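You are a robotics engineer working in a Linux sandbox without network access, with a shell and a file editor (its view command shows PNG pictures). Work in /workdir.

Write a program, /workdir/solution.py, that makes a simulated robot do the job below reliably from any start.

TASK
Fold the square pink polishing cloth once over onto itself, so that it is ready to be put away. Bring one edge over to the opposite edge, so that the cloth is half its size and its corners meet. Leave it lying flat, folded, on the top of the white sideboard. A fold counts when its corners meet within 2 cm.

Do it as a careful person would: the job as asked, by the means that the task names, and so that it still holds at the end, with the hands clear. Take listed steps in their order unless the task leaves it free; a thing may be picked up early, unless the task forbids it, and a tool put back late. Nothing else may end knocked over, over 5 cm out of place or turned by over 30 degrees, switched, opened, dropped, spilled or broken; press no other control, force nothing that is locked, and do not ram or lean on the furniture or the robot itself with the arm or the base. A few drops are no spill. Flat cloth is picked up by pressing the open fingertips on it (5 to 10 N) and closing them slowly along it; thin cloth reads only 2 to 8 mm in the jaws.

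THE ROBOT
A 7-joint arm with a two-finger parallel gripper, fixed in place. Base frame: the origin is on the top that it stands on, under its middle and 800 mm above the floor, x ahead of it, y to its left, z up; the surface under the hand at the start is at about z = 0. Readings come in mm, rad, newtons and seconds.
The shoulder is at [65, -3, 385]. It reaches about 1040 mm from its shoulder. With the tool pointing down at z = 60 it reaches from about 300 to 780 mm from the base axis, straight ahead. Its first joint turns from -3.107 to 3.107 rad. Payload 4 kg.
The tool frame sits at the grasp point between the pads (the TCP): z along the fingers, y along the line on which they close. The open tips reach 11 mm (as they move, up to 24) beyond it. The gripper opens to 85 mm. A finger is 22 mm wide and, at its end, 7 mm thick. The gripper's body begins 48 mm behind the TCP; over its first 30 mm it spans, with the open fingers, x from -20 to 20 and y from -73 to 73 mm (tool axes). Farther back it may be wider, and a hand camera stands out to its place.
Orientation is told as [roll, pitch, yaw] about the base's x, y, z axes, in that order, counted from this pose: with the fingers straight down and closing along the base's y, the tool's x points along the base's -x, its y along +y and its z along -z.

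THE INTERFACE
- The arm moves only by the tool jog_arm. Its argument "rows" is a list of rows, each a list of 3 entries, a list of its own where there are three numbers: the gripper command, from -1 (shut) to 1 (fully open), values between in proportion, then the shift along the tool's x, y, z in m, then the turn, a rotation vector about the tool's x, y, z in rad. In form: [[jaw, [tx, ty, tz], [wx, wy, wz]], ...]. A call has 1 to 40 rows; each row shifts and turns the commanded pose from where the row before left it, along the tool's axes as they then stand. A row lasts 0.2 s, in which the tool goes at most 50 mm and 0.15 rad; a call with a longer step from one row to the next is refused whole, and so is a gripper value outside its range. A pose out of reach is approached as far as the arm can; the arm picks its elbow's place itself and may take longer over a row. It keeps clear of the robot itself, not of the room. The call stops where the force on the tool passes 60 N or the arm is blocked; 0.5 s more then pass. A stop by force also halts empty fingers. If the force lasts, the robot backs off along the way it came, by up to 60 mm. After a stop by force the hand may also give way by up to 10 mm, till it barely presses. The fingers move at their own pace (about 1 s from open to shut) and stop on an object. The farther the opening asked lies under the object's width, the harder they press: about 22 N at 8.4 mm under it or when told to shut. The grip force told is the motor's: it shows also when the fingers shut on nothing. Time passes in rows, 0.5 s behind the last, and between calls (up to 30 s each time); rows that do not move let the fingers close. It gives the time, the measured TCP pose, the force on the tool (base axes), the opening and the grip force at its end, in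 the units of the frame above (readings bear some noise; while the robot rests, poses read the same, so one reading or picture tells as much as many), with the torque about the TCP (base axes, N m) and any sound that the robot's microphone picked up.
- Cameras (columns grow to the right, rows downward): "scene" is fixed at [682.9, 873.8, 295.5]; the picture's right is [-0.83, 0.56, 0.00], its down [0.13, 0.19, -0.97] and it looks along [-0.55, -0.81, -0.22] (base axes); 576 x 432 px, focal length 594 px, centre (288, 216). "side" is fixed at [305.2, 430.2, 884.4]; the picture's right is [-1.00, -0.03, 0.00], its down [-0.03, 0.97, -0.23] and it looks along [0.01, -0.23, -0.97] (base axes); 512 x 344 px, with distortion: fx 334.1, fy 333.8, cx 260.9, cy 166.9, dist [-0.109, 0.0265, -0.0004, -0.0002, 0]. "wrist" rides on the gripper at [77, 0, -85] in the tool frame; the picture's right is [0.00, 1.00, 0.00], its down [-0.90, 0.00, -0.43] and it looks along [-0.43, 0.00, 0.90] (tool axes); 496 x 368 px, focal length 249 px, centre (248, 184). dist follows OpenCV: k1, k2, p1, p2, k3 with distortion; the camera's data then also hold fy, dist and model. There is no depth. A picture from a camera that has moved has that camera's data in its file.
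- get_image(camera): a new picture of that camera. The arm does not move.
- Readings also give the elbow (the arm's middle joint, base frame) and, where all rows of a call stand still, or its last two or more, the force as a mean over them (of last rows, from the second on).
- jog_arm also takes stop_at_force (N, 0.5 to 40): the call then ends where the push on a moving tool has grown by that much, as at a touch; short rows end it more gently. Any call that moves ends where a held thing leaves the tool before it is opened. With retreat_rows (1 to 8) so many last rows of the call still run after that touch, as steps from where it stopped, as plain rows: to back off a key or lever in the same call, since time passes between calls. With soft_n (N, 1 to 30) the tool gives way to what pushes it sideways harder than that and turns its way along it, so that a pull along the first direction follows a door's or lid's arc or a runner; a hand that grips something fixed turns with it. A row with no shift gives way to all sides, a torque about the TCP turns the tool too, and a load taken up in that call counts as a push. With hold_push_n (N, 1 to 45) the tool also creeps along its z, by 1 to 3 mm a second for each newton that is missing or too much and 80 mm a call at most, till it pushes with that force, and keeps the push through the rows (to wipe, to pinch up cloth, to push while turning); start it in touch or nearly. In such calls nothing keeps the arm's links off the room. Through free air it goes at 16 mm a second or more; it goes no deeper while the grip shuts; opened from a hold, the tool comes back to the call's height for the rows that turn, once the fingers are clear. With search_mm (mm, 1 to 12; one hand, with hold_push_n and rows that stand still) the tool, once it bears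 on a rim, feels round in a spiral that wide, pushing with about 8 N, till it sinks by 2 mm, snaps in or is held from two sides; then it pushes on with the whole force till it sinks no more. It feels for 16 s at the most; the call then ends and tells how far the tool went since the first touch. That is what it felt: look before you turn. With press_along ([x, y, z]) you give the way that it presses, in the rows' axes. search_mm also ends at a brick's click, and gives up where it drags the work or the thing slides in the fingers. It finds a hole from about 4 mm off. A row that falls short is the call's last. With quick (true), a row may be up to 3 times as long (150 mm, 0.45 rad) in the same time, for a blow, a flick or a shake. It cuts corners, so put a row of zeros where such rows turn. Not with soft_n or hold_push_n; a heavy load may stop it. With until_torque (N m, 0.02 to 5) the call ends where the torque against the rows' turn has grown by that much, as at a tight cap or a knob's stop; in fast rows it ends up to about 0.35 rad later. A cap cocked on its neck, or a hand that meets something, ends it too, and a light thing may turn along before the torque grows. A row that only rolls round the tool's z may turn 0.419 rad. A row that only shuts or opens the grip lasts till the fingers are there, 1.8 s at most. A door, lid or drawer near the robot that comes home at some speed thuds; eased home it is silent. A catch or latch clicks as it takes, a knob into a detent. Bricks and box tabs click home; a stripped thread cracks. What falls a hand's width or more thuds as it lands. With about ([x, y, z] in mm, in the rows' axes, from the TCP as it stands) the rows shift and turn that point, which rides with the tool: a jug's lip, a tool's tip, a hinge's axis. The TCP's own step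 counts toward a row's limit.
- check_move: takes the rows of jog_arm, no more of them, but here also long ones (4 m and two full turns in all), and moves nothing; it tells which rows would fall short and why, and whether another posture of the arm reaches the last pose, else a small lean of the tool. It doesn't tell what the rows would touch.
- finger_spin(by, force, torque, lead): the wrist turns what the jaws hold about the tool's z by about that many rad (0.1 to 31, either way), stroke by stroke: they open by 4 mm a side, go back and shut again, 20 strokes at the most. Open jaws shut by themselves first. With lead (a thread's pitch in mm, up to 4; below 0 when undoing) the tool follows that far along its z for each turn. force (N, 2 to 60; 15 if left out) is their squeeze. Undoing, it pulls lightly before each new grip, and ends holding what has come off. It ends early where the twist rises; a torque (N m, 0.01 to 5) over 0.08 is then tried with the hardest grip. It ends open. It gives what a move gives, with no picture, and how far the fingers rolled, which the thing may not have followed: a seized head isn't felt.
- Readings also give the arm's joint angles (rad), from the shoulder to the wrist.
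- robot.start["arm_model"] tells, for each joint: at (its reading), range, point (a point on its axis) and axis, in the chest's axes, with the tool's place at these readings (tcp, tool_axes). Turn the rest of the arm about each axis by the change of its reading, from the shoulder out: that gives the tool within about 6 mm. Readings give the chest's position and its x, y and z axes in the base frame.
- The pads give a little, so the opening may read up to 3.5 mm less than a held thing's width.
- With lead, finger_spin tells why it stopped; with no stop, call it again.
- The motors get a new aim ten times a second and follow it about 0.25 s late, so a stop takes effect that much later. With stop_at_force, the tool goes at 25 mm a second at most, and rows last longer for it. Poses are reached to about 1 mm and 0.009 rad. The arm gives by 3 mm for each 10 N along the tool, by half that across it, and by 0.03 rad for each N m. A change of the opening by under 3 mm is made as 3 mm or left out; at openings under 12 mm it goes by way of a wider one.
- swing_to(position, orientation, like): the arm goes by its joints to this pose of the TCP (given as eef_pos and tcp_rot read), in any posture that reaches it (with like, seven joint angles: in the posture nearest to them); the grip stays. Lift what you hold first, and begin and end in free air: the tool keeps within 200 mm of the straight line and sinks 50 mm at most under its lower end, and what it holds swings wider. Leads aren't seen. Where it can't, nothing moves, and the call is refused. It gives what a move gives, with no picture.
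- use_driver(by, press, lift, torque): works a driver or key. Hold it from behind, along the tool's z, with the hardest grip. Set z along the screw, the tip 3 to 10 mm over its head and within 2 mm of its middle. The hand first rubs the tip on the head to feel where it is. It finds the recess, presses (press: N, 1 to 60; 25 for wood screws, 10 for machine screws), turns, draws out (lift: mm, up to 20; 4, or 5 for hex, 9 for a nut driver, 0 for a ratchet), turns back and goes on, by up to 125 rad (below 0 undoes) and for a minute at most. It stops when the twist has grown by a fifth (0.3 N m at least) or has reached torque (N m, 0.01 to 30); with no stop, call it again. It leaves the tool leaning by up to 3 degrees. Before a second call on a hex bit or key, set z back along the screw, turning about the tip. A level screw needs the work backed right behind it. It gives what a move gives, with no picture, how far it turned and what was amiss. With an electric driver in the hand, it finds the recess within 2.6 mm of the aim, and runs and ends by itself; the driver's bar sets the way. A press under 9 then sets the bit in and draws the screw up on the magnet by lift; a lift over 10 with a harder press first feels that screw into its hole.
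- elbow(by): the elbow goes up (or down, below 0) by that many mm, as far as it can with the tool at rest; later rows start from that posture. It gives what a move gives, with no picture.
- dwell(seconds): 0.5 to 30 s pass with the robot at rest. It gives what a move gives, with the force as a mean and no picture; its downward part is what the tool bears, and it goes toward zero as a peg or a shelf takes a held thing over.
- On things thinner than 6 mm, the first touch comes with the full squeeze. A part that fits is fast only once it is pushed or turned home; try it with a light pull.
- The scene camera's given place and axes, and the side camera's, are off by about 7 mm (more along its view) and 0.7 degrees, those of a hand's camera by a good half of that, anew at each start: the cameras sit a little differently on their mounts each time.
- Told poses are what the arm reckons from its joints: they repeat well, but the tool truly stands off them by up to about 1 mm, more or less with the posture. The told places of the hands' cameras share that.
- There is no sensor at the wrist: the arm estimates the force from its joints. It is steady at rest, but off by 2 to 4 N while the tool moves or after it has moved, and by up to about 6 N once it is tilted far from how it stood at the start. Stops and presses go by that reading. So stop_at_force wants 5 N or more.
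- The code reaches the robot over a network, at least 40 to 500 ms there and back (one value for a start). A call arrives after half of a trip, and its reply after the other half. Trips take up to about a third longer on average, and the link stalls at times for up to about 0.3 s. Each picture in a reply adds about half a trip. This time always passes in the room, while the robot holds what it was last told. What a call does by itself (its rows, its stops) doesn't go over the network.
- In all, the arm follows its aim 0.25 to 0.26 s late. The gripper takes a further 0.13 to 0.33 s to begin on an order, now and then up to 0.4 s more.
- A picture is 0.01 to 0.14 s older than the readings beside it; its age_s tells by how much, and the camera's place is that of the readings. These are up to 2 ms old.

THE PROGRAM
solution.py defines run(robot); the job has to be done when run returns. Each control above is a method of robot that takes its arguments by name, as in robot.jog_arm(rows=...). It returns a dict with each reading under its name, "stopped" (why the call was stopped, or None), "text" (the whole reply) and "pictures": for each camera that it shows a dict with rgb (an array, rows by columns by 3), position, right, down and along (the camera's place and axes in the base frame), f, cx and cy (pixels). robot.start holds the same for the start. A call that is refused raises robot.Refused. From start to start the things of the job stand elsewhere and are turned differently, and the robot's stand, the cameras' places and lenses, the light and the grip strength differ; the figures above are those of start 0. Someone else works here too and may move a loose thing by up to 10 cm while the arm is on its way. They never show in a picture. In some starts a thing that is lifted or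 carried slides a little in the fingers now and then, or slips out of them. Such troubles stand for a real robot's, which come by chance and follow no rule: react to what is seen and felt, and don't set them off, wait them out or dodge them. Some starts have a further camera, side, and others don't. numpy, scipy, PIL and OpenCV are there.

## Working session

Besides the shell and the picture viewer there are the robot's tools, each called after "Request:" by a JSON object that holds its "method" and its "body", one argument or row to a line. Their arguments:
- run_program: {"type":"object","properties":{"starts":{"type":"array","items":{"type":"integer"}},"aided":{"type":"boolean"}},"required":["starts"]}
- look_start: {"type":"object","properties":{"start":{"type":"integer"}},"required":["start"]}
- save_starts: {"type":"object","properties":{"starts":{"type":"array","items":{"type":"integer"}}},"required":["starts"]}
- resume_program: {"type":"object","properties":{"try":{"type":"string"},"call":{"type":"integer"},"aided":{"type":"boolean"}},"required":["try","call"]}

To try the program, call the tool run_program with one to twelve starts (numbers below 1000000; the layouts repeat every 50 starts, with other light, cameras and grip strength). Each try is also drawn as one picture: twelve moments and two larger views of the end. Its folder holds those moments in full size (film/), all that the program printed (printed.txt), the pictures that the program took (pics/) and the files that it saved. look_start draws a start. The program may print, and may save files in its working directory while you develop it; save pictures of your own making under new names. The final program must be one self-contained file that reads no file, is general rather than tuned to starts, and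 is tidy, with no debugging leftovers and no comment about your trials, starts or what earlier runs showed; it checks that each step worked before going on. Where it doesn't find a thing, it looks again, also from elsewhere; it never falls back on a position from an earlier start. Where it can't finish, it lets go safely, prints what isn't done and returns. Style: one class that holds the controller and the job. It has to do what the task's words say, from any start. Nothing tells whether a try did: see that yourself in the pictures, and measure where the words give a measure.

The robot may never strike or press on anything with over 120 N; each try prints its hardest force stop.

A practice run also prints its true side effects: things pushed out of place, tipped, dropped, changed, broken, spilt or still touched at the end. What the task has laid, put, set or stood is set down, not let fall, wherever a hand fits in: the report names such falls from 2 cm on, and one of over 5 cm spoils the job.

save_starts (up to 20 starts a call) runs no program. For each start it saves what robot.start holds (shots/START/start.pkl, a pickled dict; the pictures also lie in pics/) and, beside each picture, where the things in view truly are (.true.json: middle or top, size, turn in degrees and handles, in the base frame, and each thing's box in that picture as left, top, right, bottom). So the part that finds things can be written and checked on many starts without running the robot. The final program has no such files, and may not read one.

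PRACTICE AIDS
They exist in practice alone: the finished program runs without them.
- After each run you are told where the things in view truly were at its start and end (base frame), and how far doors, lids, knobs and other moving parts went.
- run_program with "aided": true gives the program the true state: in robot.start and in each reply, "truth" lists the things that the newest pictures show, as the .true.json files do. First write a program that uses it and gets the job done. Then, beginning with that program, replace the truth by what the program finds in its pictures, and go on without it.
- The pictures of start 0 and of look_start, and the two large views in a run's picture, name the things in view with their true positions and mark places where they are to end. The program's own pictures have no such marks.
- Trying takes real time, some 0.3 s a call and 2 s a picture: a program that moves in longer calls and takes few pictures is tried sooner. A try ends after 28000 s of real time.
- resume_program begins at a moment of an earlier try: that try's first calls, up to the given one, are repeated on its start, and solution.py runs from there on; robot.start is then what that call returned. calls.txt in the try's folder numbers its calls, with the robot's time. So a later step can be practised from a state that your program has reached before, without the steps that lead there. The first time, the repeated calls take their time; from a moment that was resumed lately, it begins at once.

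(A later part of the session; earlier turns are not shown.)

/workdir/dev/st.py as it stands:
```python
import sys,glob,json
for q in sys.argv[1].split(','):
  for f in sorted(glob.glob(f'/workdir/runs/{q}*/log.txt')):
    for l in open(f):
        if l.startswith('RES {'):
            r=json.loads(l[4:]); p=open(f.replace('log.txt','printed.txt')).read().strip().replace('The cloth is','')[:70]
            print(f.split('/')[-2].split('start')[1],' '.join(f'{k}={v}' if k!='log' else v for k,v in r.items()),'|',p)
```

Request:
{"method": "run_program", "body": {
  "starts": [203,206,253,256,356],
  "aided": true
}}

```text
start 203: the program ran to its end; ended at 87 s after 42 calls; force stops 0; side effects: none; picture: runs/049_start203/film.png
truly, at the start (base frame, mm): polishing cloth middle [403.0, 344.0, 1.0], its own corners [[396.0, 519.0, 1.0], [233.0, 345.0, 1.0], [408.0, 178.0, 1.0], [571.0, 352.0, 1.0]], 100% lying open; sideboard top top [371.0, 337.0, 0.0], turned -135.0 degrees
truly, at the end (base frame, mm): polishing cloth middle [437.0, 382.0, 2.0], its own corners [[390.0, 512.0, 1.0], [396.0, 509.0, 3.0], [560.0, 336.0, 4.0], [558.0, 339.0, 1.0]], 51% lying open; sideboard top top [371.0, 337.0, 0.0], turned -135.0 degrees; top right findings cabinet drawer middle [664.0, 473.0, 248.0], slid to 0.0 (shut 0.0, open 125.0); second right findings cabinet drawer middle [664.0, 473.0, 175.0], slid to 0.0 (shut 0.0, open 125.0); third right findings cabinet drawer middle [664.0, 473.0, 102.0], slid to 0.0 (shut 0.0, open 125.0); second third findings cabinet drawer middle [733.0, 542.0, 175.0], slid to 0.0 (shut 0.0, open 125.0); bottom right findings cabinet drawer middle [664.0, 473.0, 29.0], slid to 0.0 (shut 0.0, open 125.0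); third third findings cabinet drawer middle [733.0, 542.0, 102.0], slid to 0.0 (shut 0.0, open 125.0); bottom third findings cabinet drawer middle [733.0, 542.0, 29.0], slid to 0.0 (shut 0.0, open 125.0)
truly, parts that move: top right findings cabinet drawer slides from 0 (shut) to 125 (open) mm: 0 at the start, 0 to 0 on the way, 0 at the end; second right findings cabinet drawer slides from 0 (shut) to 125 (open) mm: 0 at the start, 0 to 0 on the way, 0 at the end; third right findings cabinet drawer slides from 0 (shut) to 125 (open) mm: 0 at the start, 0 to 0 on the way, 0 at the end; bottom right findings cabinet drawer slides from 0 (shut) to 125 (open) mm: 0 at the start, 0 to 0 on the way, 0 at the end; second third findings cabinet drawer slides from 0 (shut) to 125 (open) mm: 0 at the start, 0 to 0 on the way, 0 at the end; third third findings cabinet drawer slides from 0 (shut) to 125 (open) mm: 0 at the start, 0 to 0 on the way, 0 at the end; top sideboard drawer slides from 0 (shut) to 308 (open) mm: 0 at the start, 0 to 0 on the way, 0 at the end; bottom third findings cabinet drawer slides from 0 (shut) to 125 (open) mm: 0 at the start, 0 to 0 on the way, 0 at the end
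The cloth is folded and lies flat.

start 206: the program ran to its end; ended at 158 s after 77 calls; force stops 0; side effects: none; picture: runs/049_start206/film.png
truly, at the start (base frame, mm): polishing cloth middle [439.0, 309.0, 1.0], its own corners [[432.0, 484.0, 1.0], [268.0, 309.0, 1.0], [443.0, 142.0, 1.0], [606.0, 317.0, 1.0]], 100% lying open; sideboard top top [406.0, 301.0, 0.0], turned -135.0 degrees
truly, at the end (base frame, mm): polishing cloth middle [454.0, 357.0, 2.0], its own corners [[412.0, 490.0, 1.0], [386.0, 403.0, 2.0], [577.0, 311.0, 4.0], [575.0, 311.0, 1.0]], 51% lying open; sideboard top top [406.0, 301.0, 0.0], turned -135.0 degrees; top right findings cabinet drawer middle [700.0, 438.0, 248.0], slid to 0.0 (shut 0.0, open 125.0); second right findings cabinet drawer middle [700.0, 438.0, 175.0], slid to 0.0 (shut 0.0, open 125.0); third right findings cabinet drawer middle [700.0, 438.0, 102.0], slid to 0.0 (shut 0.0, open 125.0); top third findings cabinet drawer middle [768.0, 507.0, 248.0], slid to 0.0 (shut 0.0, open 125.0); second third findings cabinet drawer middle [768.0, 507.0, 175.0], slid to 0.0 (shut 0.0, open 125.0); bottom right findings cabinet drawer middle [700.0, 438.0, 29.0], slid to 0.0 (shut 0.0, open 125.0); third third findings cabinet drawer middle [768.0, 507.0, 102.0], slid to 0.0 (shut 0.0, open 125.0); bottom third findings cabinet drawer middle [768.0, 507.0, 29.0], slid to 0.0 (shut 0.0, open 125.0)
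truly, parts that move: top right findings cabinet drawer slides from 0 (shut) to 125 (open) mm: 0 at the start, 0 to 0 on the way, 0 at the end; second right findings cabinet drawer slides from 0 (shut) to 125 (open) mm: 0 at the start, 0 to 0 on the way, 0 at the end; third right findings cabinet drawer slides from 0 (shut) to 125 (open) mm: 0 at the start, 0 to 0 on the way, 0 at the end; top third findings cabinet drawer slides from 0 (shut) to 125 (open) mm: 0 at the start, 0 to 0 on the way, 0 at the end; bottom right findings cabinet drawer slides from 0 (shut) to 125 (open) mm: 0 at the start, 0 to 0 on the way, 0 at the end; second third findings cabinet drawer slides from 0 (shut) to 125 (open) mm: 0 at the start, 0 to 0 on the way, 0 at the end; third third findings cabinet drawer slides from 0 (shut) to 125 (open) mm: 0 at the start, 0 to 0 on the way, 0 at the end; bottom third findings cabinet drawer slides from 0 (shut) to 125 (open) mm: 0 at the start, 0 to 0 on the way, 0 at the end
The cloth is folded and lies flat.

start 253: the program ran to its end; ended at 165 s after 77 calls; force stops 0; side effects: none; picture: runs/049_start253/film.png
truly, at the start (base frame, mm): polishing cloth middle [403.0, 344.0, 1.0], its own corners [[396.0, 519.0, 1.0], [233.0, 345.0, 1.0], [408.0, 178.0, 1.0], [571.0, 352.0, 1.0]], 100% lying open; sideboard top top [370.0, 337.0, 0.0], turned -135.0 degrees
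truly, at the end (base frame, mm): polishing cloth middle [427.0, 394.0, 2.0], its own corners [[366.0, 518.0, 1.0], [385.0, 523.0, 3.0], [555.0, 358.0, 4.0], [547.0, 357.0, 1.0]], 54% lying open; sideboard top top [370.0, 337.0, 0.0], turned -135.0 degrees; top right findings cabinet drawer middle [664.0, 474.0, 248.0], slid to 0.0 (shut 0.0, open 125.0); second right findings cabinet drawer middle [664.0, 474.0, 175.0], slid to 0.0 (shut 0.0, open 125.0); third right findings cabinet drawer middle [664.0, 474.0, 102.0], slid to 0.0 (shut 0.0, open 125.0); top third findings cabinet drawer middle [733.0, 542.0, 248.0], slid to 0.0 (shut 0.0, open 125.0); second third findings cabinet drawer middle [733.0, 542.0, 175.0], slid to 0.0 (shut 0.0, open 125.0); bottom right findings cabinet drawer middle [664.0, 474.0, 29.0], slid to 0.0 (shut 0.0, open 125.0); third third findings cabinet drawer middle [733.0, 542.0, 102.0], slid to 0.0 (shut 0.0, open 125.0); bottom third findings cabinet drawer middle [733.0, 542.0, 29.0], slid to 0.0 (shut 0.0, open 125.0); top second findings cabinet drawer middle [801.0, 611.0, 248.0], slid to 0.0 (shut 0.0, open 125.0)
truly, parts that move: top right findings cabinet drawer slides from 0 (shut) to 125 (open) mm: 0 at the start, 0 to 0 on the way, 0 at the end; second right findings cabinet drawer slides from 0 (shut) to 125 (open) mm: 0 at the start, 0 to 0 on the way, 0 at the end; third right findings cabinet drawer slides from 0 (shut) to 125 (open) mm: 0 at the start, 0 to 0 on the way, 0 at the end; top third findings cabinet drawer slides from 0 (shut) to 125 (open) mm: 0 at the start, 0 to 0 on the way, 0 at the end; bottom right findings cabinet drawer slides from 0 (shut) to 125 (open) mm: 0 at the start, 0 to 0 on the way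, 0 at the end; second third findings cabinet drawer slides from 0 (shut) to 125 (open) mm: 0 at the start, 0 to 0 on the way, 0 at the end; third third findings cabinet drawer slides from 0 (shut) to 125 (open) mm: 0 at the start, 0 to 0 on the way, 0 at the end; top sideboard drawer slides from 0 (shut) to 308 (open) mm: 0 at the start, 0 to 0 on the way, 0 at the end
The cloth is folded and lies flat.

start 256: the program ran to its end; ended at 86 s after 42 calls; force stops 0; side effects: none; picture: runs/049_start256/film.png
truly, at the start (base frame, mm): polishing cloth middle [439.0, 309.0, 1.0], its own corners [[431.0, 484.0, 1.0], [268.0, 309.0, 1.0], [443.0, 143.0, 1.0], [606.0, 317.0, 1.0]], 100% lying open; sideboard top top [406.0, 301.0, 0.0], turned -135.0 degrees
truly, at the end (base frame, mm): polishing cloth middle [474.0, 344.0, 2.0], its own corners [[426.0, 474.0, 1.0], [428.0, 471.0, 2.0], [598.0, 303.0, 4.0], [595.0, 301.0, 1.0]], 51% lying open; sideboard top top [406.0, 301.0, 0.0], turned -135.0 degrees; top right findings cabinet drawer middle [700.0, 438.0, 248.0], slid to 0.0 (shut 0.0, open 125.0); second right findings cabinet drawer middle [700.0, 438.0, 175.0], slid to 0.0 (shut 0.0, open 125.0); third right findings cabinet drawer middle [700.0, 438.0, 102.0], slid to 0.0 (shut 0.0, open 125.0); top third findings cabinet drawer middle [768.0, 507.0, 248.0], slid to 0.0 (shut 0.0, open 125.0); second third findings cabinet drawer middle [768.0, 507.0, 175.0], slid to 0.0 (shut 0.0, open 125.0); bottom right findings cabinet drawer middle [700.0, 438.0, 29.0], slid to 0.0 (shut 0.0, open 125.0); third third findings cabinet drawer middle [768.0, 507.0, 102.0], slid to 0.0 (shut 0.0, open 125.0); bottom third findings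 cabinet drawer middle [768.0, 507.0, 29.0], slid to 0.0 (shut 0.0, open 125.0); top second findings cabinet drawer middle [837.0, 575.0, 248.0], slid to 0.0 (shut 0.0, open 125.0)
truly, parts that move: top right findings cabinet drawer slides from 0 (shut) to 125 (open) mm: 0 at the start, 0 to 0 on the way, 0 at the end; second right findings cabinet drawer slides from 0 (shut) to 125 (open) mm: 0 at the start, 0 to 0 on the way, 0 at the end; third right findings cabinet drawer slides from 0 (shut) to 125 (open) mm: 0 at the start, 0 to 0 on the way, 0 at the end; top third findings cabinet drawer slides from 0 (shut) to 125 (open) mm: 0 at the start, 0 to 0 on the way, 0 at the end; bottom right findings cabinet drawer slides from 0 (shut) to 125 (open) mm: 0 at the start, 0 to 0 on the way, 0 at the end; second third findings cabinet drawer slides from 0 (shut) to 125 (open) mm: 0 at the start, 0 to 0 on the way, 0 at the end; top second findings cabinet drawer slides from 0 (shut) to 125 (open) mm: 0 at the start, 0 to 0 on the way, 0 at the end; bottom third findings cabinet drawer slides from 0 (shut) to 125 (open) mm: 0 at the start, 0 to 0 on the way, 0 at the end
The cloth is folded and lies flat.

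start 356: the program ran to its end; ended at 268 s after 118 calls; force stops 0; side effects: none; picture: runs/049_start356/film.png
truly, at the start (base frame, mm): polishing cloth middle [439.0, 309.0, 1.0], its own corners [[431.0, 484.0, 1.0], [268.0, 309.0, 1.0], [443.0, 143.0, 1.0], [606.0, 317.0, 1.0]], 100% lying open; sideboard top top [406.0, 301.0, 0.0], turned -135.0 degrees
truly, at the end (base frame, mm): polishing cloth middle [451.0, 383.0, 2.0], its own corners [[508.0, 257.0, 1.0], [483.0, 255.0, 1.0], [326.0, 429.0, 9.0], [332.0, 422.0, 1.0]], 53% lying open; sideboard top top [406.0, 301.0, 0.0], turned -135.0 degrees; top right findings cabinet drawer middle [700.0, 438.0, 248.0], slid to 0.0 (shut 0.0, open 125.0); second right findings cabinet drawer middle [700.0, 438.0, 175.0], slid to 0.0 (shut 0.0, open 125.0); third right findings cabinet drawer middle [700.0, 438.0, 102.0], slid to 0.0 (shut 0.0, open 125.0); top third findings cabinet drawer middle [768.0, 507.0, 248.0], slid to 0.0 (shut 0.0, open 125.0); second third findings cabinet drawer middle [768.0, 507.0, 175.0], slid to 0.0 (shut 0.0, open 125.0); bottom right findings cabinet drawer middle [700.0, 438.0, 29.0], slid to 0.0 (shut 0.0, open 125.0); third third findings cabinet drawer middle [768.0, 507.0, 102.0], slid to 0.0 (shut 0.0, open 125.0); bottom third findings cabinet drawer middle [768.0, 507.0, 29.0], slid to 0.0 (shut 0.0, open 125.0)
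truly, parts that move: top right findings cabinet drawer slides from 0 (shut) to 125 (open) mm: 0 at the start, 0 to 0 on the way, 0 at the end; second right findings cabinet drawer slides from 0 (shut) to 125 (open) mm: 0 at the start, 0 to 0 on the way, 0 at the end; third right findings cabinet drawer slides from 0 (shut) to 125 (open) mm: 0 at the start, 0 to 0 on the way, 0 at the end; top third findings cabinet drawer slides from 0 (shut) to 125 (open) mm: 0 at the start, 0 to 0 on the way, 0 at the end; bottom right findings cabinet drawer slides from 0 (shut) to 125 (open) mm: 0 at the start, 0 to 0 on the way, 0 at the end; second third findings cabinet drawer slides from 0 (shut) to 125 (open) mm: 0 at the start, 0 to 0 on the way, 0 at the end; third third findings cabinet drawer slides from 0 (shut) to 125 (open) mm: 0 at the start, 0 to 0 on the way, 0 at the end; top sideboard drawer slides from 0 (shut) to 308 (open) mm: 0 at the start, 0 to 0 on the way, 0 at the end
The cloth is folded and lies flat.
```

```bash
cd /workdir && python3 dev/st.py 049
```

```text
203 ev=-141 t=86.6 pinch23.4/2.4 w1.6 gap-3[[-1,-1],[5,-9]]z15 gap-3[[-1,-1],[5,-9]]z15 sh0.04/0.04 gap3[[-1,-4],[2,-6]]z11 |  folded and lies flat.
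206 ev=-174 t=157.5 pinch23.5/8.1 w1.6 gap-3[[2,-1],[-80,-49]]z18 gap-3[[2,-1],[-80,-49]]z18 sh0.21/0.04 edge222.0 slide217/0.0 slide196/0.0 sh0.11/0.04 gap1[[1,-1],[-78,-46]]z14 |  folded and lies flat.
253 ev=-141 t=164.5 pinch27.3/1.5 w2.1 gap4[[5,-3],[-83,-62]]z17 gap4[[5,-3],[-83,-62]]z17 sh0.15/0.05 edge222.0 slide217/0.0 slide197/0.0 sh0.04/0.05 gap16[[6,-5],[17,-10]]z10 |  folded and lies flat.
256 ev=-173 t=85.7 pinch26.7/2.5 w1.7 gap0[[4,1],[4,-7]]z14 gap0[[4,1],[4,-7]]z14 sh0.04/0.04 gap2[[4,-1],[-1,-4]]z11 |  folded and lies flat.
356 ev=-168 t=267.7 pinch29.2/4.3 w1.5 gap-7[[-104,73],[-74,-72]]z19 gap-7[[-104,73],[-74,-72]]z19 sh0.18/0.17 edge220.0 slide216/0.0 slide195/0.0 sh0.03/0.18 edge204.0 slide1/-1.6 slide2/-1.6 slide199/0.0 slide178/0.0 sh0.05/0.04 gap18[[0,-9],[20,-15]]z15 |  folded and lies flat.
```

```bash
cd /workdir && cat -n core.py | sed -n 1,300p
```

```text
     1	"""Fold a square cloth once over onto itself with one hand.
     2	
     3	The hand measures the cloth with its own camera, pinches up the middle of the near edge, carries it low
     4	over the cloth to the far edge, lays it down there and pats the fold flat. It looks at the outcome of each
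     5	step and mends what is amiss. Lengths are in mm, in the base frame.
     6	"""
     7	import cv2
     8	import numpy as np
     9	from scipy.optimize import least_squares
    10	from scipy.spatial.transform import Rotation
    11	
    12	TOOL_DOWN = np.diag([-1.0, 1.0, -1.0])  # the tool's axes at zero roll, pitch and yaw
    13	TIP = 24.5            # from the TCP to the tips of nearly shut fingers
    14	FULL_OPENING = 85.0
    15	HELD_WIDTH = 0.6      # shut jaws that read less are empty
    16	LOOK_Z = 290.0        # TCP height at which the hand camera sees the whole cloth
    17	LOOK_ASIDE = 18.0     # the middle of that view lies this far to the right of the TCP
    18	CLOTH_Z = 1.0         # height of the open cloth's outline
    19	FOLDED_Z = 3.0        # height of the folded cloth's outline
    20	FLOOR_Z = -800.0
    21	ROOM = 175.0          # bare top wanted round the cloth's middle
    22	WRIST_AHEAD = 160.0   # the leaning wrist comes this far beyond that middle
    23	WRIST_ROOM = 60.0     # and wants so much bare top round it
    24	REACH = (480, 590)    # distances from the base at which the cloth's middle suits the arm
    25	
    26	PINCH_OPENING = 30.0
    27	BITE = 19.5           # how much of the edge the inner finger gathers
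    28	PINCH_ASIDE = -13.0   # the pinch lies this far to the left of the edge's middle
    29	HEM = 9.0             # how far the pinched edge stands out beyond the fingertips
    30	CARRY_HEIGHT = 22.0   # low enough that the lower half stays where it is
    31	BEND = 7.0            # length of cloth that the fold's bend takes up
    32	# The edge's way as (ahead, aside, height, lean in degrees). Leaning into the pull rolls the hem over, so that
    33	# its corners follow on top.
    34	ROLL_OVER = [(8, 0, 12, 20), (30, 0, 14, 40), (55, 0, 14, 40)]
    35	STRAIGHTEN = [(85, 2, 16, 30), (125, 8, 20, 15)]
    36	
    37	CLOSE_GAP = 11.0      # edges farther apart than this are brought together again
    38	WIDEST_GAP = 20.0     # beyond this, the fold does not count
    39	SHADE_LIMIT = 0.15    # a deeper shade on the folded cloth is a ruck or a turned corner
    40	ATTEMPTS = 4
    41	
    42	
    43	class Trouble(Exception):
    44	    """A step did not work."""
    45	
    46	
    47	def unit(v):
    48	    return np.asarray(v, float) / np.linalg.norm(v)
    49	
    50	
    51	def left_of(v):
    52	    return np.array([-v[1], v[0]])
    53	
    54	
    55	def heading(v):
    56	    return float(np.arctan2(v[1], v[0]))
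    57	
    58	
    59	def angle_between(a, b):
    60	    return float(np.arctan2(left_of(a) @ b, a @ b))
    61	
    62	
    63	def turned(v, angle):
    64	    return v * np.cos(angle) + left_of(v) * np.sin(angle)
    65	
    66	
    67	def patch(origin, forward, ahead, aside):
    68	    """The grid of points that lie so far ahead of origin and so far to its left."""
    69	    return origin + ahead[None, :, None] * forward + aside[:, None, None] * left_of(forward)
    70	
    71	
    72	def edge_along(points, origin, forward, aside, end, half_width=11.0):
    73	    """How far ahead of origin an outline's near (end -1) or far (end 1) edge lies, so far to the left."""
    74	    offsets = points - origin
    75	    band = end * offsets[abs(offsets @ left_of(forward) - aside) < half_width] @ forward
    76	    return end * float(np.median(band[band > band.max() - 15])) if len(band) >= 5 else None
    77	
    78	
    79	class ClothFolder:
    80	    """The controller and the job."""
    81	
    82	    def __init__(self, robot):
    83	        self.robot = robot
    84	        self.reading = robot.start
    85	        self.opening = float(robot.start["width"])
    86	        self.mount = np.zeros(6)  # the hand camera's error: shift, then turn
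    87	        self.middle = None        # of the cloth, as last seen
    88	        self.forward = None       # the way in which the edge is brought over
    89	        self.size = None          # of the open cloth, along forward
    90	        self.drift = 0.0          # how far to the left of the pinch the edge was last held
    91	
    92	    # ------------------------------------------------------------------ motion
    93	
    94	    @property
    95	    def position(self):
    96	        return np.array(self.reading["eef_pos"], float)
    97	
    98	    @property
    99	    def axes(self):
   100	        return Rotation.from_euler("xyz", self.reading["tcp_rot"]).as_matrix() @ TOOL_DOWN
   101	
   102	    @property
   103	    def holding(self):
   104	        return self.opening == 0 and self.reading["width"] > HELD_WIDTH
   105	
   106	    @property
   107	    def left(self):
   108	        return left_of(self.forward)
   109	
   110	    def pose(self, xy, height, lean=0.0):
   111	        """Tool pose with the fingertips at xy and height, closing along forward and trailing by lean degrees."""
   112	        ahead, down = np.append(self.forward, 0.0), np.array([0.0, 0.0, -1.0])
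   113	        cos, sin = np.cos(np.radians(lean)), np.sin(np.radians(lean))
   114	        y, z = ahead * cos + down * sin, down * cos - ahead * sin
   115	        return np.append(xy, height) - TIP * z, np.column_stack([np.cross(y, z), y, z])
   116	
   117	    def command(self, control, **arguments):
   118	        """Call a control that moves the arm; returns why it stopped early, if it did."""
   119	        self.reading = getattr(self.robot, control)(**arguments)
   120	        stopped = self.reading["stopped"]
   121	        if stopped and ("blocked" in stopped or "passed its limit" in stopped):
   122	            raise Trouble("the arm met an obstacle")
   123	        return stopped
   124	
   125	    def jog(self, steps, **options):
   126	        rows = [[float(np.clip(2 * opening / FULL_OPENING - 1, -1, 1)), [float(x) / 1000 for x in shift],
   127	                 [float(x) for x in turn]] for opening, shift, turn in steps]
   128	        for first in range(0, len(rows), 40):
   129	            stopped = self.command("jog_arm", rows=rows[first:first + 40], **options)
   130	            if stopped:
   131	                return stopped
   132	        return None
   133	
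   134	    def move(self, *poses, step=30.0, turn_step=0.13, opening=None, **options):
   135	        """Go through the poses in straight lines; returns why it stopped early, if it did."""
   136	        if opening is not None:
   137	            self.opening = opening
   138	        position, axes, steps = self.position, self.axes, []
   139	        for goal, goal_axes in poses:
   140	            turn = Rotation.from_matrix(axes.T @ goal_axes).as_rotvec()
   141	            count = int(np.ceil(max(np.linalg.norm(goal - position) / step, np.linalg.norm(turn) / turn_step, 1)))
   142	            for _ in range(count):
   143	                steps.append((self.opening, axes.T @ (goal - position) / count, turn / count))
   144	                axes = axes @ Rotation.from_rotvec(turn / count).as_matrix()
   145	            position = goal
   146	        stopped = self.jog(steps, **options)
   147	        if stopped and "left the tool" in stopped and self.opening > 0:
   148	            return self.move(poses[-1], step=step, turn_step=turn_step, **options)
   149	        return stopped
   150	
   151	    def work_jaws(self, openings, **options):
   152	        """Take the fingers through these openings with the hand at rest."""
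   153	        self.opening = openings[-1]
   154	        still = np.zeros(3)
   155	        if self.jog([(opening, still, still) for opening in openings], **options):
   156	            self.jog([(self.opening, still, still)] * 4, **options)
   157	
   158	    def rise(self, height):
   159	        """Lift the fingertips to at least this height and stand the hand up."""
   160	        goal = self.position
   161	        goal[2] = max(goal[2], height + TIP)
   162	        upright = Rotation.from_rotvec(np.cross(self.axes[:, 2], [0.0, 0.0, -1.0])).as_matrix() @ self.axes
   163	        self.move((goal, upright), step=15.0)
   164	
   165	    def hover(self, xy, forward):
   166	        """Swing to look down from over xy, the fingers out of the view and the elbow over the arm's line."""
   167	        if self.opening < FULL_OPENING - 5:
   168	            self.work_jaws([FULL_OPENING])
   169	        azimuth = heading(xy)
   170	        wrist = (heading(forward) - azimuth + 1.5 * np.pi) % (2 * np.pi) - np.pi
   171	        yaw = (heading(forward) + 0.5 * np.pi) % (2 * np.pi) - np.pi
   172	        self.command("swing_to", position=[float(xy[0]), float(xy[1]), LOOK_Z], orientation=[0.0, 0.0, yaw],
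   173	                     like=[azimuth, 0.6, 0.0, 1.75, 0.0, 0.8, wrist])
   174	
   175	    def touch_down(self, xy, opening, clear=12.0):
   176	        """Set the fingertips down on xy, feeling for it from the height clear on."""
   177	        self.move(self.pose(xy, 45.0), opening=opening)
   178	        self.move(self.pose(xy, clear), step=15.0)
   179	        if not self.move(self.pose(xy, -20.0), step=4.0, stop_at_force=5):
   180	            raise Trouble("the fingers felt no surface")
   181	
   182	    def slide(self, xy, turn=0.0):
   183	        """Draw the cloth under the fingertips to xy, turning it."""
   184	        self.forward = turned(self.forward, turn)
   185	        self.move(self.pose(xy, self.position[2] - TIP), step=12.0, turn_step=0.08, hold_push_n=5)
   186	
   187	    def let_go(self):
   188	        self.work_jaws([max(self.opening, PINCH_OPENING)] * 3)
   189	        self.rise(50.0)
   190	
   191	    # ------------------------------------------------------------------ vision
   192	
   193	    def picture(self, camera="wrist"):
   194	        return self.robot.get_image(camera=camera)["pictures"][camera]
   195	
   196	    @staticmethod
   197	    def camera_frame(picture, mount):
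   198	        axes = np.column_stack([picture["right"], picture["down"], picture["along"]])
   199	        place = np.asarray(picture["position"], float) + axes @ mount[:3]
   200	        return place, axes @ Rotation.from_rotvec(mount[3:]).as_matrix()
   201	
   202	    def on_plane(self, picture, pixels, z=CLOTH_Z, mount=None):
   203	        """Where the rays through these pixels meet the level plane at z."""
   204	        place, axes = self.camera_frame(picture, self.mount if mount is None else mount)
   205	        lens = np.array([[picture["f"], 0, picture["cx"]], [0, picture.get("fy", picture["f"]), picture["cy"]],
   206	                         [0, 0, 1.0]])
   207	        flat = cv2.undistortPoints(np.asarray(pixels, float).reshape(-1, 1, 2) + 0.5, lens,
   208	                                   np.array(picture.get("dist", np.zeros(5)), float)).reshape(-1, 2)
   209	        rays = np.column_stack([flat, np.ones(len(flat))]) @ axes.T
   210	        return place[:2] + rays[:, :2] * (z - place[2]) / np.minimum(rays[:, 2:], -1e-3)
   211	
   212	    def sample(self, picture, layer, grid, z=CLOTH_Z):
   213	        """A layer of a hand camera's picture, read at a grid of points on the level plane at z."""
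   214	        place, axes = self.camera_frame(picture, self.mount)
   215	        seen = (np.dstack([grid, np.full(grid.shape[:2], z)]) - place) @ axes
   216	        pixels = picture["f"] * seen[..., :2] / np.maximum(seen[..., 2:], 1.0) + [picture["cx"], picture["cy"]]
   217	        return cv2.remap(layer.astype(np.float32), (pixels - 0.5).astype(np.float32), None, cv2.INTER_LINEAR)
   218	
   219	    @staticmethod
   220	    def segment(picture):
   221	        """Pinkness (above 0 on the cloth, whatever the colour cast) and brightness (1 on white)."""
   222	        rgb = cv2.GaussianBlur(np.asarray(picture["rgb"], np.float32), (0, 0), 1.0)
   223	        total = rgb.sum(axis=2)
   224	        bright = total / max(np.percentile(total, 95), 1.0)
   225	        pink = (total - 3 * rgb[..., 1]) / (total + 60)
   226	        white = np.percentile(pink[bright > 0.75], 15)
   227	        lit = pink[bright > 0.3]
   228	        peak = np.percentile(lit, 99.7)
   229	        if peak - white < 0.06:
   230	            return np.full_like(pink, -1.0), bright
   231	        cloth = np.median(lit[lit > (white + peak) / 2])
   232	        red = (rgb[..., 0] - rgb[..., 1]) / (total + 60)
   233	        warm = (red > np.percentile(red[bright > 0.75], 15) + 0.005) & (bright > 0.18)
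   234	        return np.where(warm, (pink - white) / (cloth - white) - 0.5, -0.5).astype(np.float32), bright
   235	
   236	    def outline(self, picture):
   237	        """Pixels round the largest pink patch, and which of them are the cloth's own edge."""
   238	        pink, bright = self.segment(picture)
   239	        fine = cv2.resize(pink, None, fx=3, fy=3, interpolation=cv2.INTER_LINEAR) > 0
   240	        contours, _ = cv2.findContours(fine.astype(np.uint8), cv2.RETR_EXTERNAL, cv2.CHAIN_APPROX_NONE)
   241	        contour = max(contours, key=cv2.contourArea, default=None)
   242	        if contour is None or cv2.contourArea(contour) < 9 * 300:
   243	            return None, None
   244	        pixels = (contour[::3, 0] - 1) / 3.0
   245	        hidden = np.pad(((bright < 0.35) & (pink < 0))[1:-1, 1:-1], 1, constant_values=True)
   246	        hidden = cv2.dilate(hidden.astype(np.uint8), np.ones((13, 13), np.uint8))
   247	        columns, rows = np.round(pixels).astype(int).T
   248	        return pixels, hidden[rows, columns] == 0
   249	
   250	    def visible_edge(self):
   251	        """The part of the cloth's outline that the hand camera sees now."""
   252	        picture = self.picture()
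   253	        pixels, clear = self.outline(picture)
   254	        return self.on_plane(picture, pixels)[clear] if pixels is not None else np.zeros((0, 2))
   255	
   256	    def sighting(self, pictures):
   257	        """The cloth's rough middle, from the picture that shows most of it from above."""
   258	        best, most = None, 20.0 ** 2
   259	        for picture in pictures:
   260	            pixels, _ = self.outline(picture)
   261	            if pixels is not None:
   262	                points = self.on_plane(picture, pixels, mount=np.zeros(6))
   263	                middle, sides, _ = cv2.minAreaRect(points.astype(np.float32))
   264	                shown = sides[0] * sides[1] * unit(picture["position"] - np.append(middle, 0.0))[2]
   265	                if max(sides) < 450 and 250 < np.hypot(*middle) < 900 and shown > most:
   266	                    best, most = np.array(middle), shown
   267	        return best
   268	
   269	    def calibrate(self, pictures):
   270	        """Find the hand camera's error from the outline that its pictures must share; tells if they agree.
   271	
   272	        The first picture shows the whole cloth.
   273	        """
   274	        outlines = [self.outline(picture) for picture in pictures]
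   275	        if any(pixels is None or clear.sum() < 40 for pixels, clear in outlines):
   276	            return False
   277	
   278	        def mismatch(mount):
   279	            whole = self.on_plane(pictures[0], outlines[0][0], mount=mount)
   280	            middle = whole.mean(axis=0)
   281	            known = (whole - middle) @ [1, 1j]
   282	            seen = np.concatenate([self.on_plane(picture, pixels[clear][::4], mount=mount) - middle
   283	                                   for picture, (pixels, clear) in zip(pictures[1:], outlines[1:])]) @ [1, 1j]
   284	            return abs(seen) - np.interp(np.angle(seen), np.angle(known), abs(known), period=2 * np.pi)
   285	
   286	        spread = np.array([4.0, 4.0, 4.0, 0.007, 0.007, 0.007])
   287	        fit = least_squares(lambda x: np.concatenate([mismatch(x * spread) / 1.5, x]), np.zeros(6), loss="soft_l1")
   288	        if np.percentile(abs(mismatch(fit.x * spread)), 80) > 2.5:
   289	            return False
   290	        self.mount = fit.x * spread
   291	        return True
   292	
   293	    def bare_top(self, pictures, grid):
   294	        """Which grid points lie on the cloth or on the unbroken white top round it."""
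   295	        free = np.zeros(grid.shape[:2], np.uint8)
   296	        for picture in pictures:
   297	            pink, bright = self.segment(picture)
   298	            steep = np.hypot(cv2.Sobel(bright, cv2.CV_32F, 1, 0), cv2.Sobel(bright, cv2.CV_32F, 0, 1)) / 8
   299	            cloth = cv2.dilate((pink > 0).astype(np.uint8), np.ones((13, 13), np.uint8)) > 0
   300	            smooth = ((steep < 0.02) & (bright > 0.45)) | (cloth & (bright > 0.3))
```

```bash
cd /workdir && cat -n core.py | sed -n 300,700p
```

```text
   300	            smooth = ((steep < 0.02) & (bright > 0.45)) | (cloth & (bright > 0.3))
   301	            labels = cv2.connectedComponents(smooth.astype(np.uint8), connectivity=4)[1]
   302	            counts = np.bincount(labels[(pink > 0) & (labels > 0)], minlength=2)
   303	            free |= self.sample(picture, labels == max(np.argmax(counts), 1), grid) > 0.5
   304	        return cv2.morphologyEx(free, cv2.MORPH_CLOSE, np.ones((3, 3), np.uint8))
   305	
   306	    def shades(self, picture):
   307	        """The depth of the darkest streaks on the folded cloth's left and right half."""
   308	        aside = np.arange(-0.6 * self.size, 0.6 * self.size)
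   309	        grid = patch(self.middle, self.forward, np.arange(-0.4 * self.size, 0.4 * self.size), aside)
   310	        pink, bright = (self.sample(picture, layer, grid, FOLDED_Z) for layer in self.segment(picture))
   311	        cloth = cv2.morphologyEx((pink > 0).astype(np.uint8), cv2.MORPH_CLOSE, np.ones((15, 15), np.uint8))
   312	        inner = cv2.erode(cloth, np.ones((25, 25), np.uint8)).astype(np.float32)
   313	        wide, fine = (cv2.GaussianBlur(np.log(bright + 0.02) * inner, (0, 0), blur)
   314	                      / np.maximum(cv2.GaussianBlur(inner, (0, 0), blur), 1e-6) for blur in (12.0, 1.5))
   315	        halves = [(wide - fine)[(inner > 0) & (side * aside[:, None] > 15)] for side in (1, -1)]
   316	        return [np.percentile(half, 98) if len(half) else np.inf for half in halves]
   317	
   318	    # ------------------------------------------------------------------ finding and measuring
   319	
   320	    def search(self):
   321	        """Find the cloth roughly; looks again from higher up and to the sides if need be."""
   322	        cameras = self.robot.start["pictures"]
   323	        middle = self.sighting(cameras.values() if self.middle is None else map(self.picture, cameras))
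   324	        for turn in (0.0, 0.8, -0.8, 1.6):
   325	            if middle is None:
   326	                self.hover(self.position[:2], turned(unit(self.position[:2]), turn))
   327	                middle = self.sighting(map(self.picture, cameras))
   328	        if middle is None:
   329	            raise Trouble("the cloth was not found")
   330	        self.middle = middle
   331	
   332	    def locate(self, points):
   333	        """Take the cloth's middle from its outline's corners, and its direction from the far ones."""
   334	        angle = np.radians(cv2.minAreaRect(points.astype(np.float32))[2])
   335	        ahead = max((turned(np.array([1.0, 0.0]), angle + k * np.pi / 2) for k in range(4)),
   336	                    key=lambda side: side @ self.forward)
   337	        corners = np.array([points[np.argmax(points @ (a * ahead + b * left_of(ahead)))]
   338	                            for a, b in ((-1, -1), (1, -1), (1, 1), (-1, 1))])
   339	        self.middle = corners.mean(axis=0)
   340	        self.forward = unit(left_of(corners[1] - corners[2]))
   341	
   342	    def overview(self, z=CLOTH_Z):
   343	        """Look down on the whole cloth; returns the picture and the cloth's outline at height z."""
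   344	        for _ in range(ATTEMPTS):
   345	            self.hover(self.middle + LOOK_ASIDE * self.left, self.forward)
   346	            picture = self.picture()
   347	            pixels, clear = self.outline(picture)
   348	            if pixels is None:
   349	                self.search()
   350	                continue
   351	            aim, points = self.middle, self.on_plane(picture, pixels, z)
   352	            self.locate(points)
   353	            centred = np.linalg.norm(self.middle - aim) < 10
   354	            if clear.mean() > (0.75 if centred else 0.97):
   355	                return picture, points
   356	        raise Trouble("the cloth could not be seen whole")
   357	
   358	    def span(self, points, aside):
   359	        """The outline's near and far edge, counted from the middle, so far to the left of it."""
   360	        near, far = (edge_along(points, self.middle, self.forward, aside, end) for end in (-1, 1))
   361	        if near is None:
   362	            raise Trouble("the cloth has lost its shape")
   363	        return near, far
   364	
   365	    def survey(self):
   366	        """Measure the open cloth from three views; returns its outline and the two views from above."""
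   367	        for _ in range(ATTEMPTS):
   368	            self.forward = unit(self.middle)
   369	            whole, points = self.overview()
   370	            self.hover(self.middle, -self.forward)
   371	            reverse = self.picture()
   372	            self.hover(self.middle, self.forward)
   373	            self.move(self.pose(self.middle + self.span(points, 0.0)[0] * self.forward, 90.0))
   374	            if self.calibrate([whole, reverse, self.picture()]):
   375	                points = self.on_plane(whole, self.outline(whole)[0])
   376	                self.locate(points)
   377	                self.size = self.size or float(np.sqrt(cv2.contourArea(points.astype(np.float32))))
   378	                return points, [whole, reverse]
   379	        raise Trouble("the views of the cloth do not agree")
   380	
   381	    def unmoved(self, points):
   382	        """Whether what the hand camera sees of the cloth still lies on this outline."""
   383	        seen = self.visible_edge()[::3]
   384	        return len(seen) >= 10 and np.percentile(np.linalg.norm(seen[:, None] - points, axis=2).min(axis=1), 70) < 4
   385	
   386	    def gap(self, points):
   387	        """The widest gap between the two edges that are to meet, from the length of the folded outline."""
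   388	        spans = [self.span(points, share * self.size) for share in (-0.4, 0.0, 0.4)]
   389	        return 2 * max(far - near for near, far in spans) + BEND - self.size
   390	
   391	    def open_edge(self, side):
   392	        """How far from the cloth's middle the top ends on this side, or None if no floor shows beyond it."""
   393	        pictures = []
   394	        for shift in (0.0, 50.0):
   395	            self.hover(self.middle + shift * side, left_of(side))
   396	            pictures.append(self.picture())
   397	        ahead, aside = np.arange(0.0, 400.0, 2.0), np.arange(-40.0, 41.0, 2.0)
   398	        edge = ahead[np.argmax(self.bare_top(pictures, patch(self.middle, side, ahead, aside)).mean(axis=0) < 0.5)]
   399	        camera = np.asarray(pictures[0]["position"], float)
   400	        beyond = patch(self.middle, side, edge + 20 + ahead[:40], aside)
   401	        floor = camera[:2] + (beyond - camera[:2]) * (1 - FLOOR_Z / camera[2])
   402	        views = [self.sample(picture, self.segment(picture)[1], floor, FLOOR_Z) for picture in pictures]
   403	        grain = [(view - cv2.GaussianBlur(view, (0, 0), 4.0)).ravel() for view in views]
   404	        return edge if np.corrcoef(*grain)[0, 1] > 0.6 else None
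   405	
   406	    # ------------------------------------------------------------------ the job
   407	
   408	    def roomy_place(self, pictures, forward):
   409	        """The nearest place for the cloth's middle that leaves the arm room to fold it along forward."""
   410	        cell = 5.0
   411	        span = np.arange(-450.0, 451.0, cell)
   412	        grid = patch(self.middle, forward, span, span)
   413	        free = np.pad(self.bare_top(pictures, grid), 1)
   414	        clearance = cell * cv2.distanceTransform(free, cv2.DIST_L2, 5)[1:-1, 1:-1]
   415	        at_wrist = np.roll(clearance, -round(WRIST_AHEAD / cell), axis=1)
   416	        reach = np.linalg.norm(grid, axis=-1)
   417	        lacking = (np.maximum(ROOM - clearance, 0) + np.maximum(WRIST_ROOM - at_wrist, 0)
   418	                   + abs(reach - np.clip(reach, *REACH)))
   419	        return grid.reshape(-1, 2)[np.argmin(np.linalg.norm(grid - self.middle, axis=-1) + 4 * lacking)]
   420	
   421	    def make_room(self):
   422	        """Have the cloth lie where the hand can fold it away from the robot; returns its outline."""
   423	        for _ in range(ATTEMPTS):
   424	            points, pictures = self.survey()
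   425	            turn = angle_between(self.forward, self.middle)
   426	            turn = turn if abs(turn) > 0.35 else 0.0
   427	            goal = self.roomy_place(pictures, turned(self.forward, turn))
   428	            if np.linalg.norm(goal - self.middle) < 18 and not turn:
   429	                return points
   430	            self.touch_down(self.middle, 70.0)
   431	            self.slide(goal, turn)
   432	            self.rise(50.0)
   433	            self.middle = goal
   434	        raise Trouble("there is no room to fold it")
   435	
   436	    def fold_open_cloth(self):
   437	        """Pinch up the near edge and bring it over, unless the cloth has moved meanwhile."""
   438	        points = self.make_room()
   439	        near, far = self.span(points, PINCH_ASIDE)
   440	        near += BITE - PINCH_OPENING / 2
   441	        spot = self.middle + near * self.forward + PINCH_ASIDE * self.left
   442	        self.touch_down(spot, PINCH_OPENING)
   443	        if self.unmoved(points):
   444	            self.work_jaws([PINCH_OPENING] * 3 + list(np.linspace(PINCH_OPENING, 0, 8)) + [0.0] * 3, hold_push_n=6)
   445	            self.carry(spot, ROLL_OVER)
   446	            self.lay_over(spot, far - near, STRAIGHTEN, HEM)
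   447	        self.let_go()
   448	
   449	    def fetch_edge(self, points):
   450	        """Take up an edge that has come down short, where it arches up, and bring it the rest of the way."""
   451	        near, far = self.span(points, PINCH_ASIDE)
   452	        flap = self.size - BEND - (far - near)
   453	        opening = float(np.clip(flap, 24.0, 40.0))
   454	        hold = near + flap - 0.22 * opening
   455	        spot = self.middle + hold * self.forward + PINCH_ASIDE * self.left
   456	        self.move(self.pose(spot + self.drift * self.left, 45.0), opening=opening)
   457	        self.move(self.pose(spot + self.drift * self.left, 3.5), step=8.0)
   458	        self.work_jaws([0.0] * 3)
   459	        covered = 2 * flap
   460	        rest = [(ahead - covered, *others) for ahead, *others in STRAIGHTEN if ahead > covered + 20]
   461	        self.lay_over(spot, far - hold, [(4, self.drift, 12, 0)] + rest, 1.0)
   462	        self.let_go()
   463	
   464	    def carry(self, spot, waypoints):
   465	        """Take the edge, as long as it is held, through (ahead, aside, height, lean) points counted from spot."""
   466	        if self.holding:
   467	            self.move(*[self.pose(spot + ahead * self.forward + aside * self.left, height, lean)
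   468	                        for ahead, aside, height, lean in waypoints], step=8.0)
   469	            self.drift = float((self.position[:2] - spot) @ self.left)
   470	
   471	    def lay_over(self, spot, far, lead_in, hem):
   472	        """Carry the held edge along the cloth's middle line, look for the far edge and set it down there.
   473	
   474	        The held edge stands out beyond the fingertips by hem.
   475	        """
   476	        centred = -PINCH_ASIDE
   477	        self.carry(spot, lead_in + [(max(far - 65, 4), centred, CARRY_HEIGHT, 0)])
   478	        if self.holding:
   479	            seen = edge_along(self.visible_edge(), spot, self.forward, centred, 1, half_width=50.0)
   480	            if seen is not None and abs(seen - far) < 40:
   481	                far = seen
   482	        self.carry(spot, [(far - hem - 16, 0.9 * centred, 0.83 * CARRY_HEIGHT, 0),
   483	                          (far - hem - 4, 0.45 * centred, 0.5 * CARRY_HEIGHT, 0), (far - hem, 0, 6, 0)])
   484	
   485	    def bring_edges_together(self):
   486	        """Fold the cloth, going on from wherever the edge has come down; returns the folded outline."""
   487	        points, lies_open = None, True
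   488	        for _ in range(ATTEMPTS + 1):
   489	            if lies_open:
   490	                self.fold_open_cloth()
   491	            else:
   492	                self.fetch_edge(points)
   493	            _, points = self.overview(FOLDED_Z)
   494	            gap = self.gap(points)
   495	            if gap < CLOSE_GAP:
   496	                break
   497	            lies_open = gap > self.size - 50
   498	        return points
   499	
   500	    def pat(self, xy):
   501	        self.move(self.pose(self.position[:2], 32.0), self.pose(xy, 32.0), self.pose(xy, 18.0), opening=0.0)
   502	        self.move(self.pose(xy, -10.0), step=4.0, stop_at_force=6)
   503	        self.rise(32.0)
   504	
   505	    def smooth(self, points):
   506	        """Pat down the arch that the pinch has left, then the fold from its middle outwards."""
   507	        far = self.span(points, PINCH_ASIDE)[1]
   508	        self.pat(self.middle + (far - HEM) * self.forward + PINCH_ASIDE * self.left)
   509	        for share in (0.0, -0.21, -0.42, 0.21, 0.42):
   510	            self.pat(self.middle + (far - self.size / 2 + 10) * self.forward + share * self.size * self.left)
   511	
   512	    def hang_out(self, end):
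   513	        """Slide one end of the folded cloth over the top's open edge and back, so that it falls smooth."""
   514	        for side in (self.left, -self.left):
   515	            edge = self.open_edge(side)
   516	            if edge:
   517	                break
   518	        else:
   519	            raise Trouble("its upper half is rucked")
   520	        self.hover(self.middle, self.forward)
   521	        if side @ end < 0:
   522	            self.touch_down(self.middle, 60.0, clear=22.0)
   523	            for turn in [np.pi / 2 * np.sign(self.forward @ -self.middle)] * 2:
   524	                self.slide(self.middle, turn)
   525	            self.rise(50.0)
   526	        self.touch_down(self.middle - 20 * side, 60.0, clear=22.0)
   527	        self.slide(self.middle + (edge - 25) * side)
   528	        self.slide(self.middle)
   529	        self.rise(50.0)
   530	
   531	    def flatten(self, points):
   532	        """Pat the fold flat and rid it of rucks; returns its outline."""
   533	        rucked_end = None
   534	        for _ in range(ATTEMPTS):
   535	            if rucked_end is not None:
   536	                self.hang_out(rucked_end)
   537	                _, points = self.overview(FOLDED_Z)
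   538	            self.smooth(points)
   539	            picture, points = self.overview(FOLDED_Z)
   540	            left, right = self.shades(picture)
   541	            if max(left, right) < SHADE_LIMIT:
   542	                return points
   543	            rucked_end = self.left if left > right else -self.left
   544	        raise Trouble("its upper half is rucked")
   545	
   546	    def check_edges(self, points):
   547	        gap = abs(self.gap(points))
   548	        if gap > WIDEST_GAP:
   549	            raise Trouble(f"its edges lie about {gap:.0f} mm apart")
   550	
   551	    def run(self):
   552	        try:
   553	            self.search()
   554	            points = self.bring_edges_together()
   555	            self.check_edges(points)
   556	            self.check_edges(self.flatten(points))
   557	            print("The cloth is folded and lies flat.")
   558	        except (Trouble, self.robot.Refused) as trouble:
   559	            print(f"The cloth is not properly folded: {trouble}.")
   560	            try:
   561	                self.let_go()
   562	            except (Trouble, self.robot.Refused) as hindrance:
   563	                print(f"The hand may not be clear of it: {hindrance}.")
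   564	
   565	
   566	def run(robot):
   567	    ClothFolder(robot).run()
```

```bash
cd /workdir && cat dev/tail.py | head -80; cat dev/g0.py; cat dev/st.py; ls runs | tail -15
```

```text
import json
_log=open('log.txt','w')
def log(*a):
    _log.write(' '.join(str(x) for x in a)+'\n'); _log.flush()
class Dev(ClothFolder):
    truth=None; res={}; ev=[]; slips=[]
    def see(self,o):
        t=o.get('truth')
        if t:
            t=t['things'] if isinstance(t,dict) else t
            for x in t:
                if x['name']=='polishing cloth': self.truth=x
    def command(self,control,**a):
        try: return super().command(control,**a)
        finally:
            o=self.reading; e=o['elbow']; v=(e[1]-e[0])*.707; self.res['ev']=round(min(self.res.get('ev',0),v))
            log(' ',control,'t',o['clock'],o['eef_pos'],o['tcp_rot'],'w',o['width'],'ev %.0f'%v,(o['stopped'] or '')[:70])
    def picture(self,camera='wrist'):
        o=self.robot.get_image(camera=camera); self.see(o)
        if self.truth: log('  pic',camera,np.array(self.truth['own_corners']).round().astype(int).tolist(),self.truth['top_z'],self.truth['lies_open'])
        return o['pictures'][camera]
    def calibrate(self,p):
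        r=super().calibrate(p); log('calib',r,self.mount.round(4).tolist())
        if not r: self.say('nocalib')
        return r
    def say(self,s): self.ev.append(s); log('EV',s)
    def tr(self):
        if not self.truth: return ''
        C=np.array(self.truth['own_corners'])[:,:2]; B=np.array([self.forward,self.left]).T
        return str(((C[[2,1]]-C[[3,0]])@B).round().astype(int).tolist()).replace(' ','')+'z%.0f'%self.truth['top_z']
    def overview(self,z=CLOTH_Z):
        r=super().overview(z); log('STATE',json.dumps([self.middle.round(1).tolist(),self.forward.round(4).tolist(),self.size])); return r
    def gap(self,p):
        g=super().gap(p); self.say('gap%.0f'%g+self.tr()); return g
    def shades(self,p):
        s=super().shades(p); self.say('sh%.2f/%.2f'%tuple(s)); return s
    def open_edge(self,side):
        e=super().open_edge(side); self.say('edge%s'%e); return e
    def slide(self,xy,turn=0.0):
        self.say('slide%.0f/%.1f'%(np.linalg.norm(xy-self.position[:2]),turn)); super().slide(xy,turn)
    def fetch_edge(self,p): self.say('fetch'); super().fetch_edge(p)
    def unmoved(self,p):
        r=super().unmoved(p)
        if self.truth:
            C=np.array(self.truth['own_corners'])[:,:2]; m=(C[1]+C[2])/2-7.5*self.forward; g=self.position[:2]
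            self.say('pinch%.1f/%.1f'%((g-m)@self.forward+PINCH_OPENING/2,(g-m)@self.left))
        if not r: self.say('moved')
        return r
    def work_jaws(self,o,**k):
        super().work_jaws(o,**k)
        if o[-1]==0: self.say('w%.1f'%self.reading['width'])
    def carry(self,spot,w):
        if self.slips and self.holding:
            s=self.slips[0]; cur=(self.position[:2]-spot)@self.forward
            if w[-1][0]>=s:
                k=[i for i,x in enumerate(w) if x[0]>=s][0]; a=np.array(w[k-1],float) if k else np.array([cur,w[0][1],w[0][2],w[0][3]]); b=np.array(w[k],float)
                super().carry(spot,w[:k]+[tuple(a+(b-a)*(s-a[0])/(b[0]-a[0]+1e-9))]); self.slips.pop(0); self.work_jaws([14.]*3); self.say('slip%d'%s); return
        super().carry(spot,w)
def seeded(robot):
    import zlib
    return np.random.default_rng(zlib.crc32(robot.start['pictures']['scene']['rgb'].tobytes()))
def go(d,robot,f=None):
    d.see(robot.start)
    try: (f or d.run)()
    finally: d.res['t']=d.reading['clock']; d.res['log']=' '.join(d.ev); log('RES',json.dumps(d.res))
def run(robot):
    go(Dev(robot),robot)
import sys,glob,json
for q in sys.argv[1].split(','):
  for f in sorted(glob.glob(f'/workdir/runs/{q}*/log.txt')):
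    for l in open(f):
        if l.startswith('RES {'):
            r=json.loads(l[4:]); p=open(f.replace('log.txt','printed.txt')).read().strip().replace('The cloth is','')[:70]
            print(f.split('/')[-2].split('start')[1],' '.join(f'{k}={v}' if k!='log' else v for k,v in r.items()),'|',p)
047_start253
047_start256
047_start302
048_start200
048_start202
048_start203
048_start206
048_start253
048_start256
048_start302
049_start203
049_start206
049_start253
049_start256
049_start356
```

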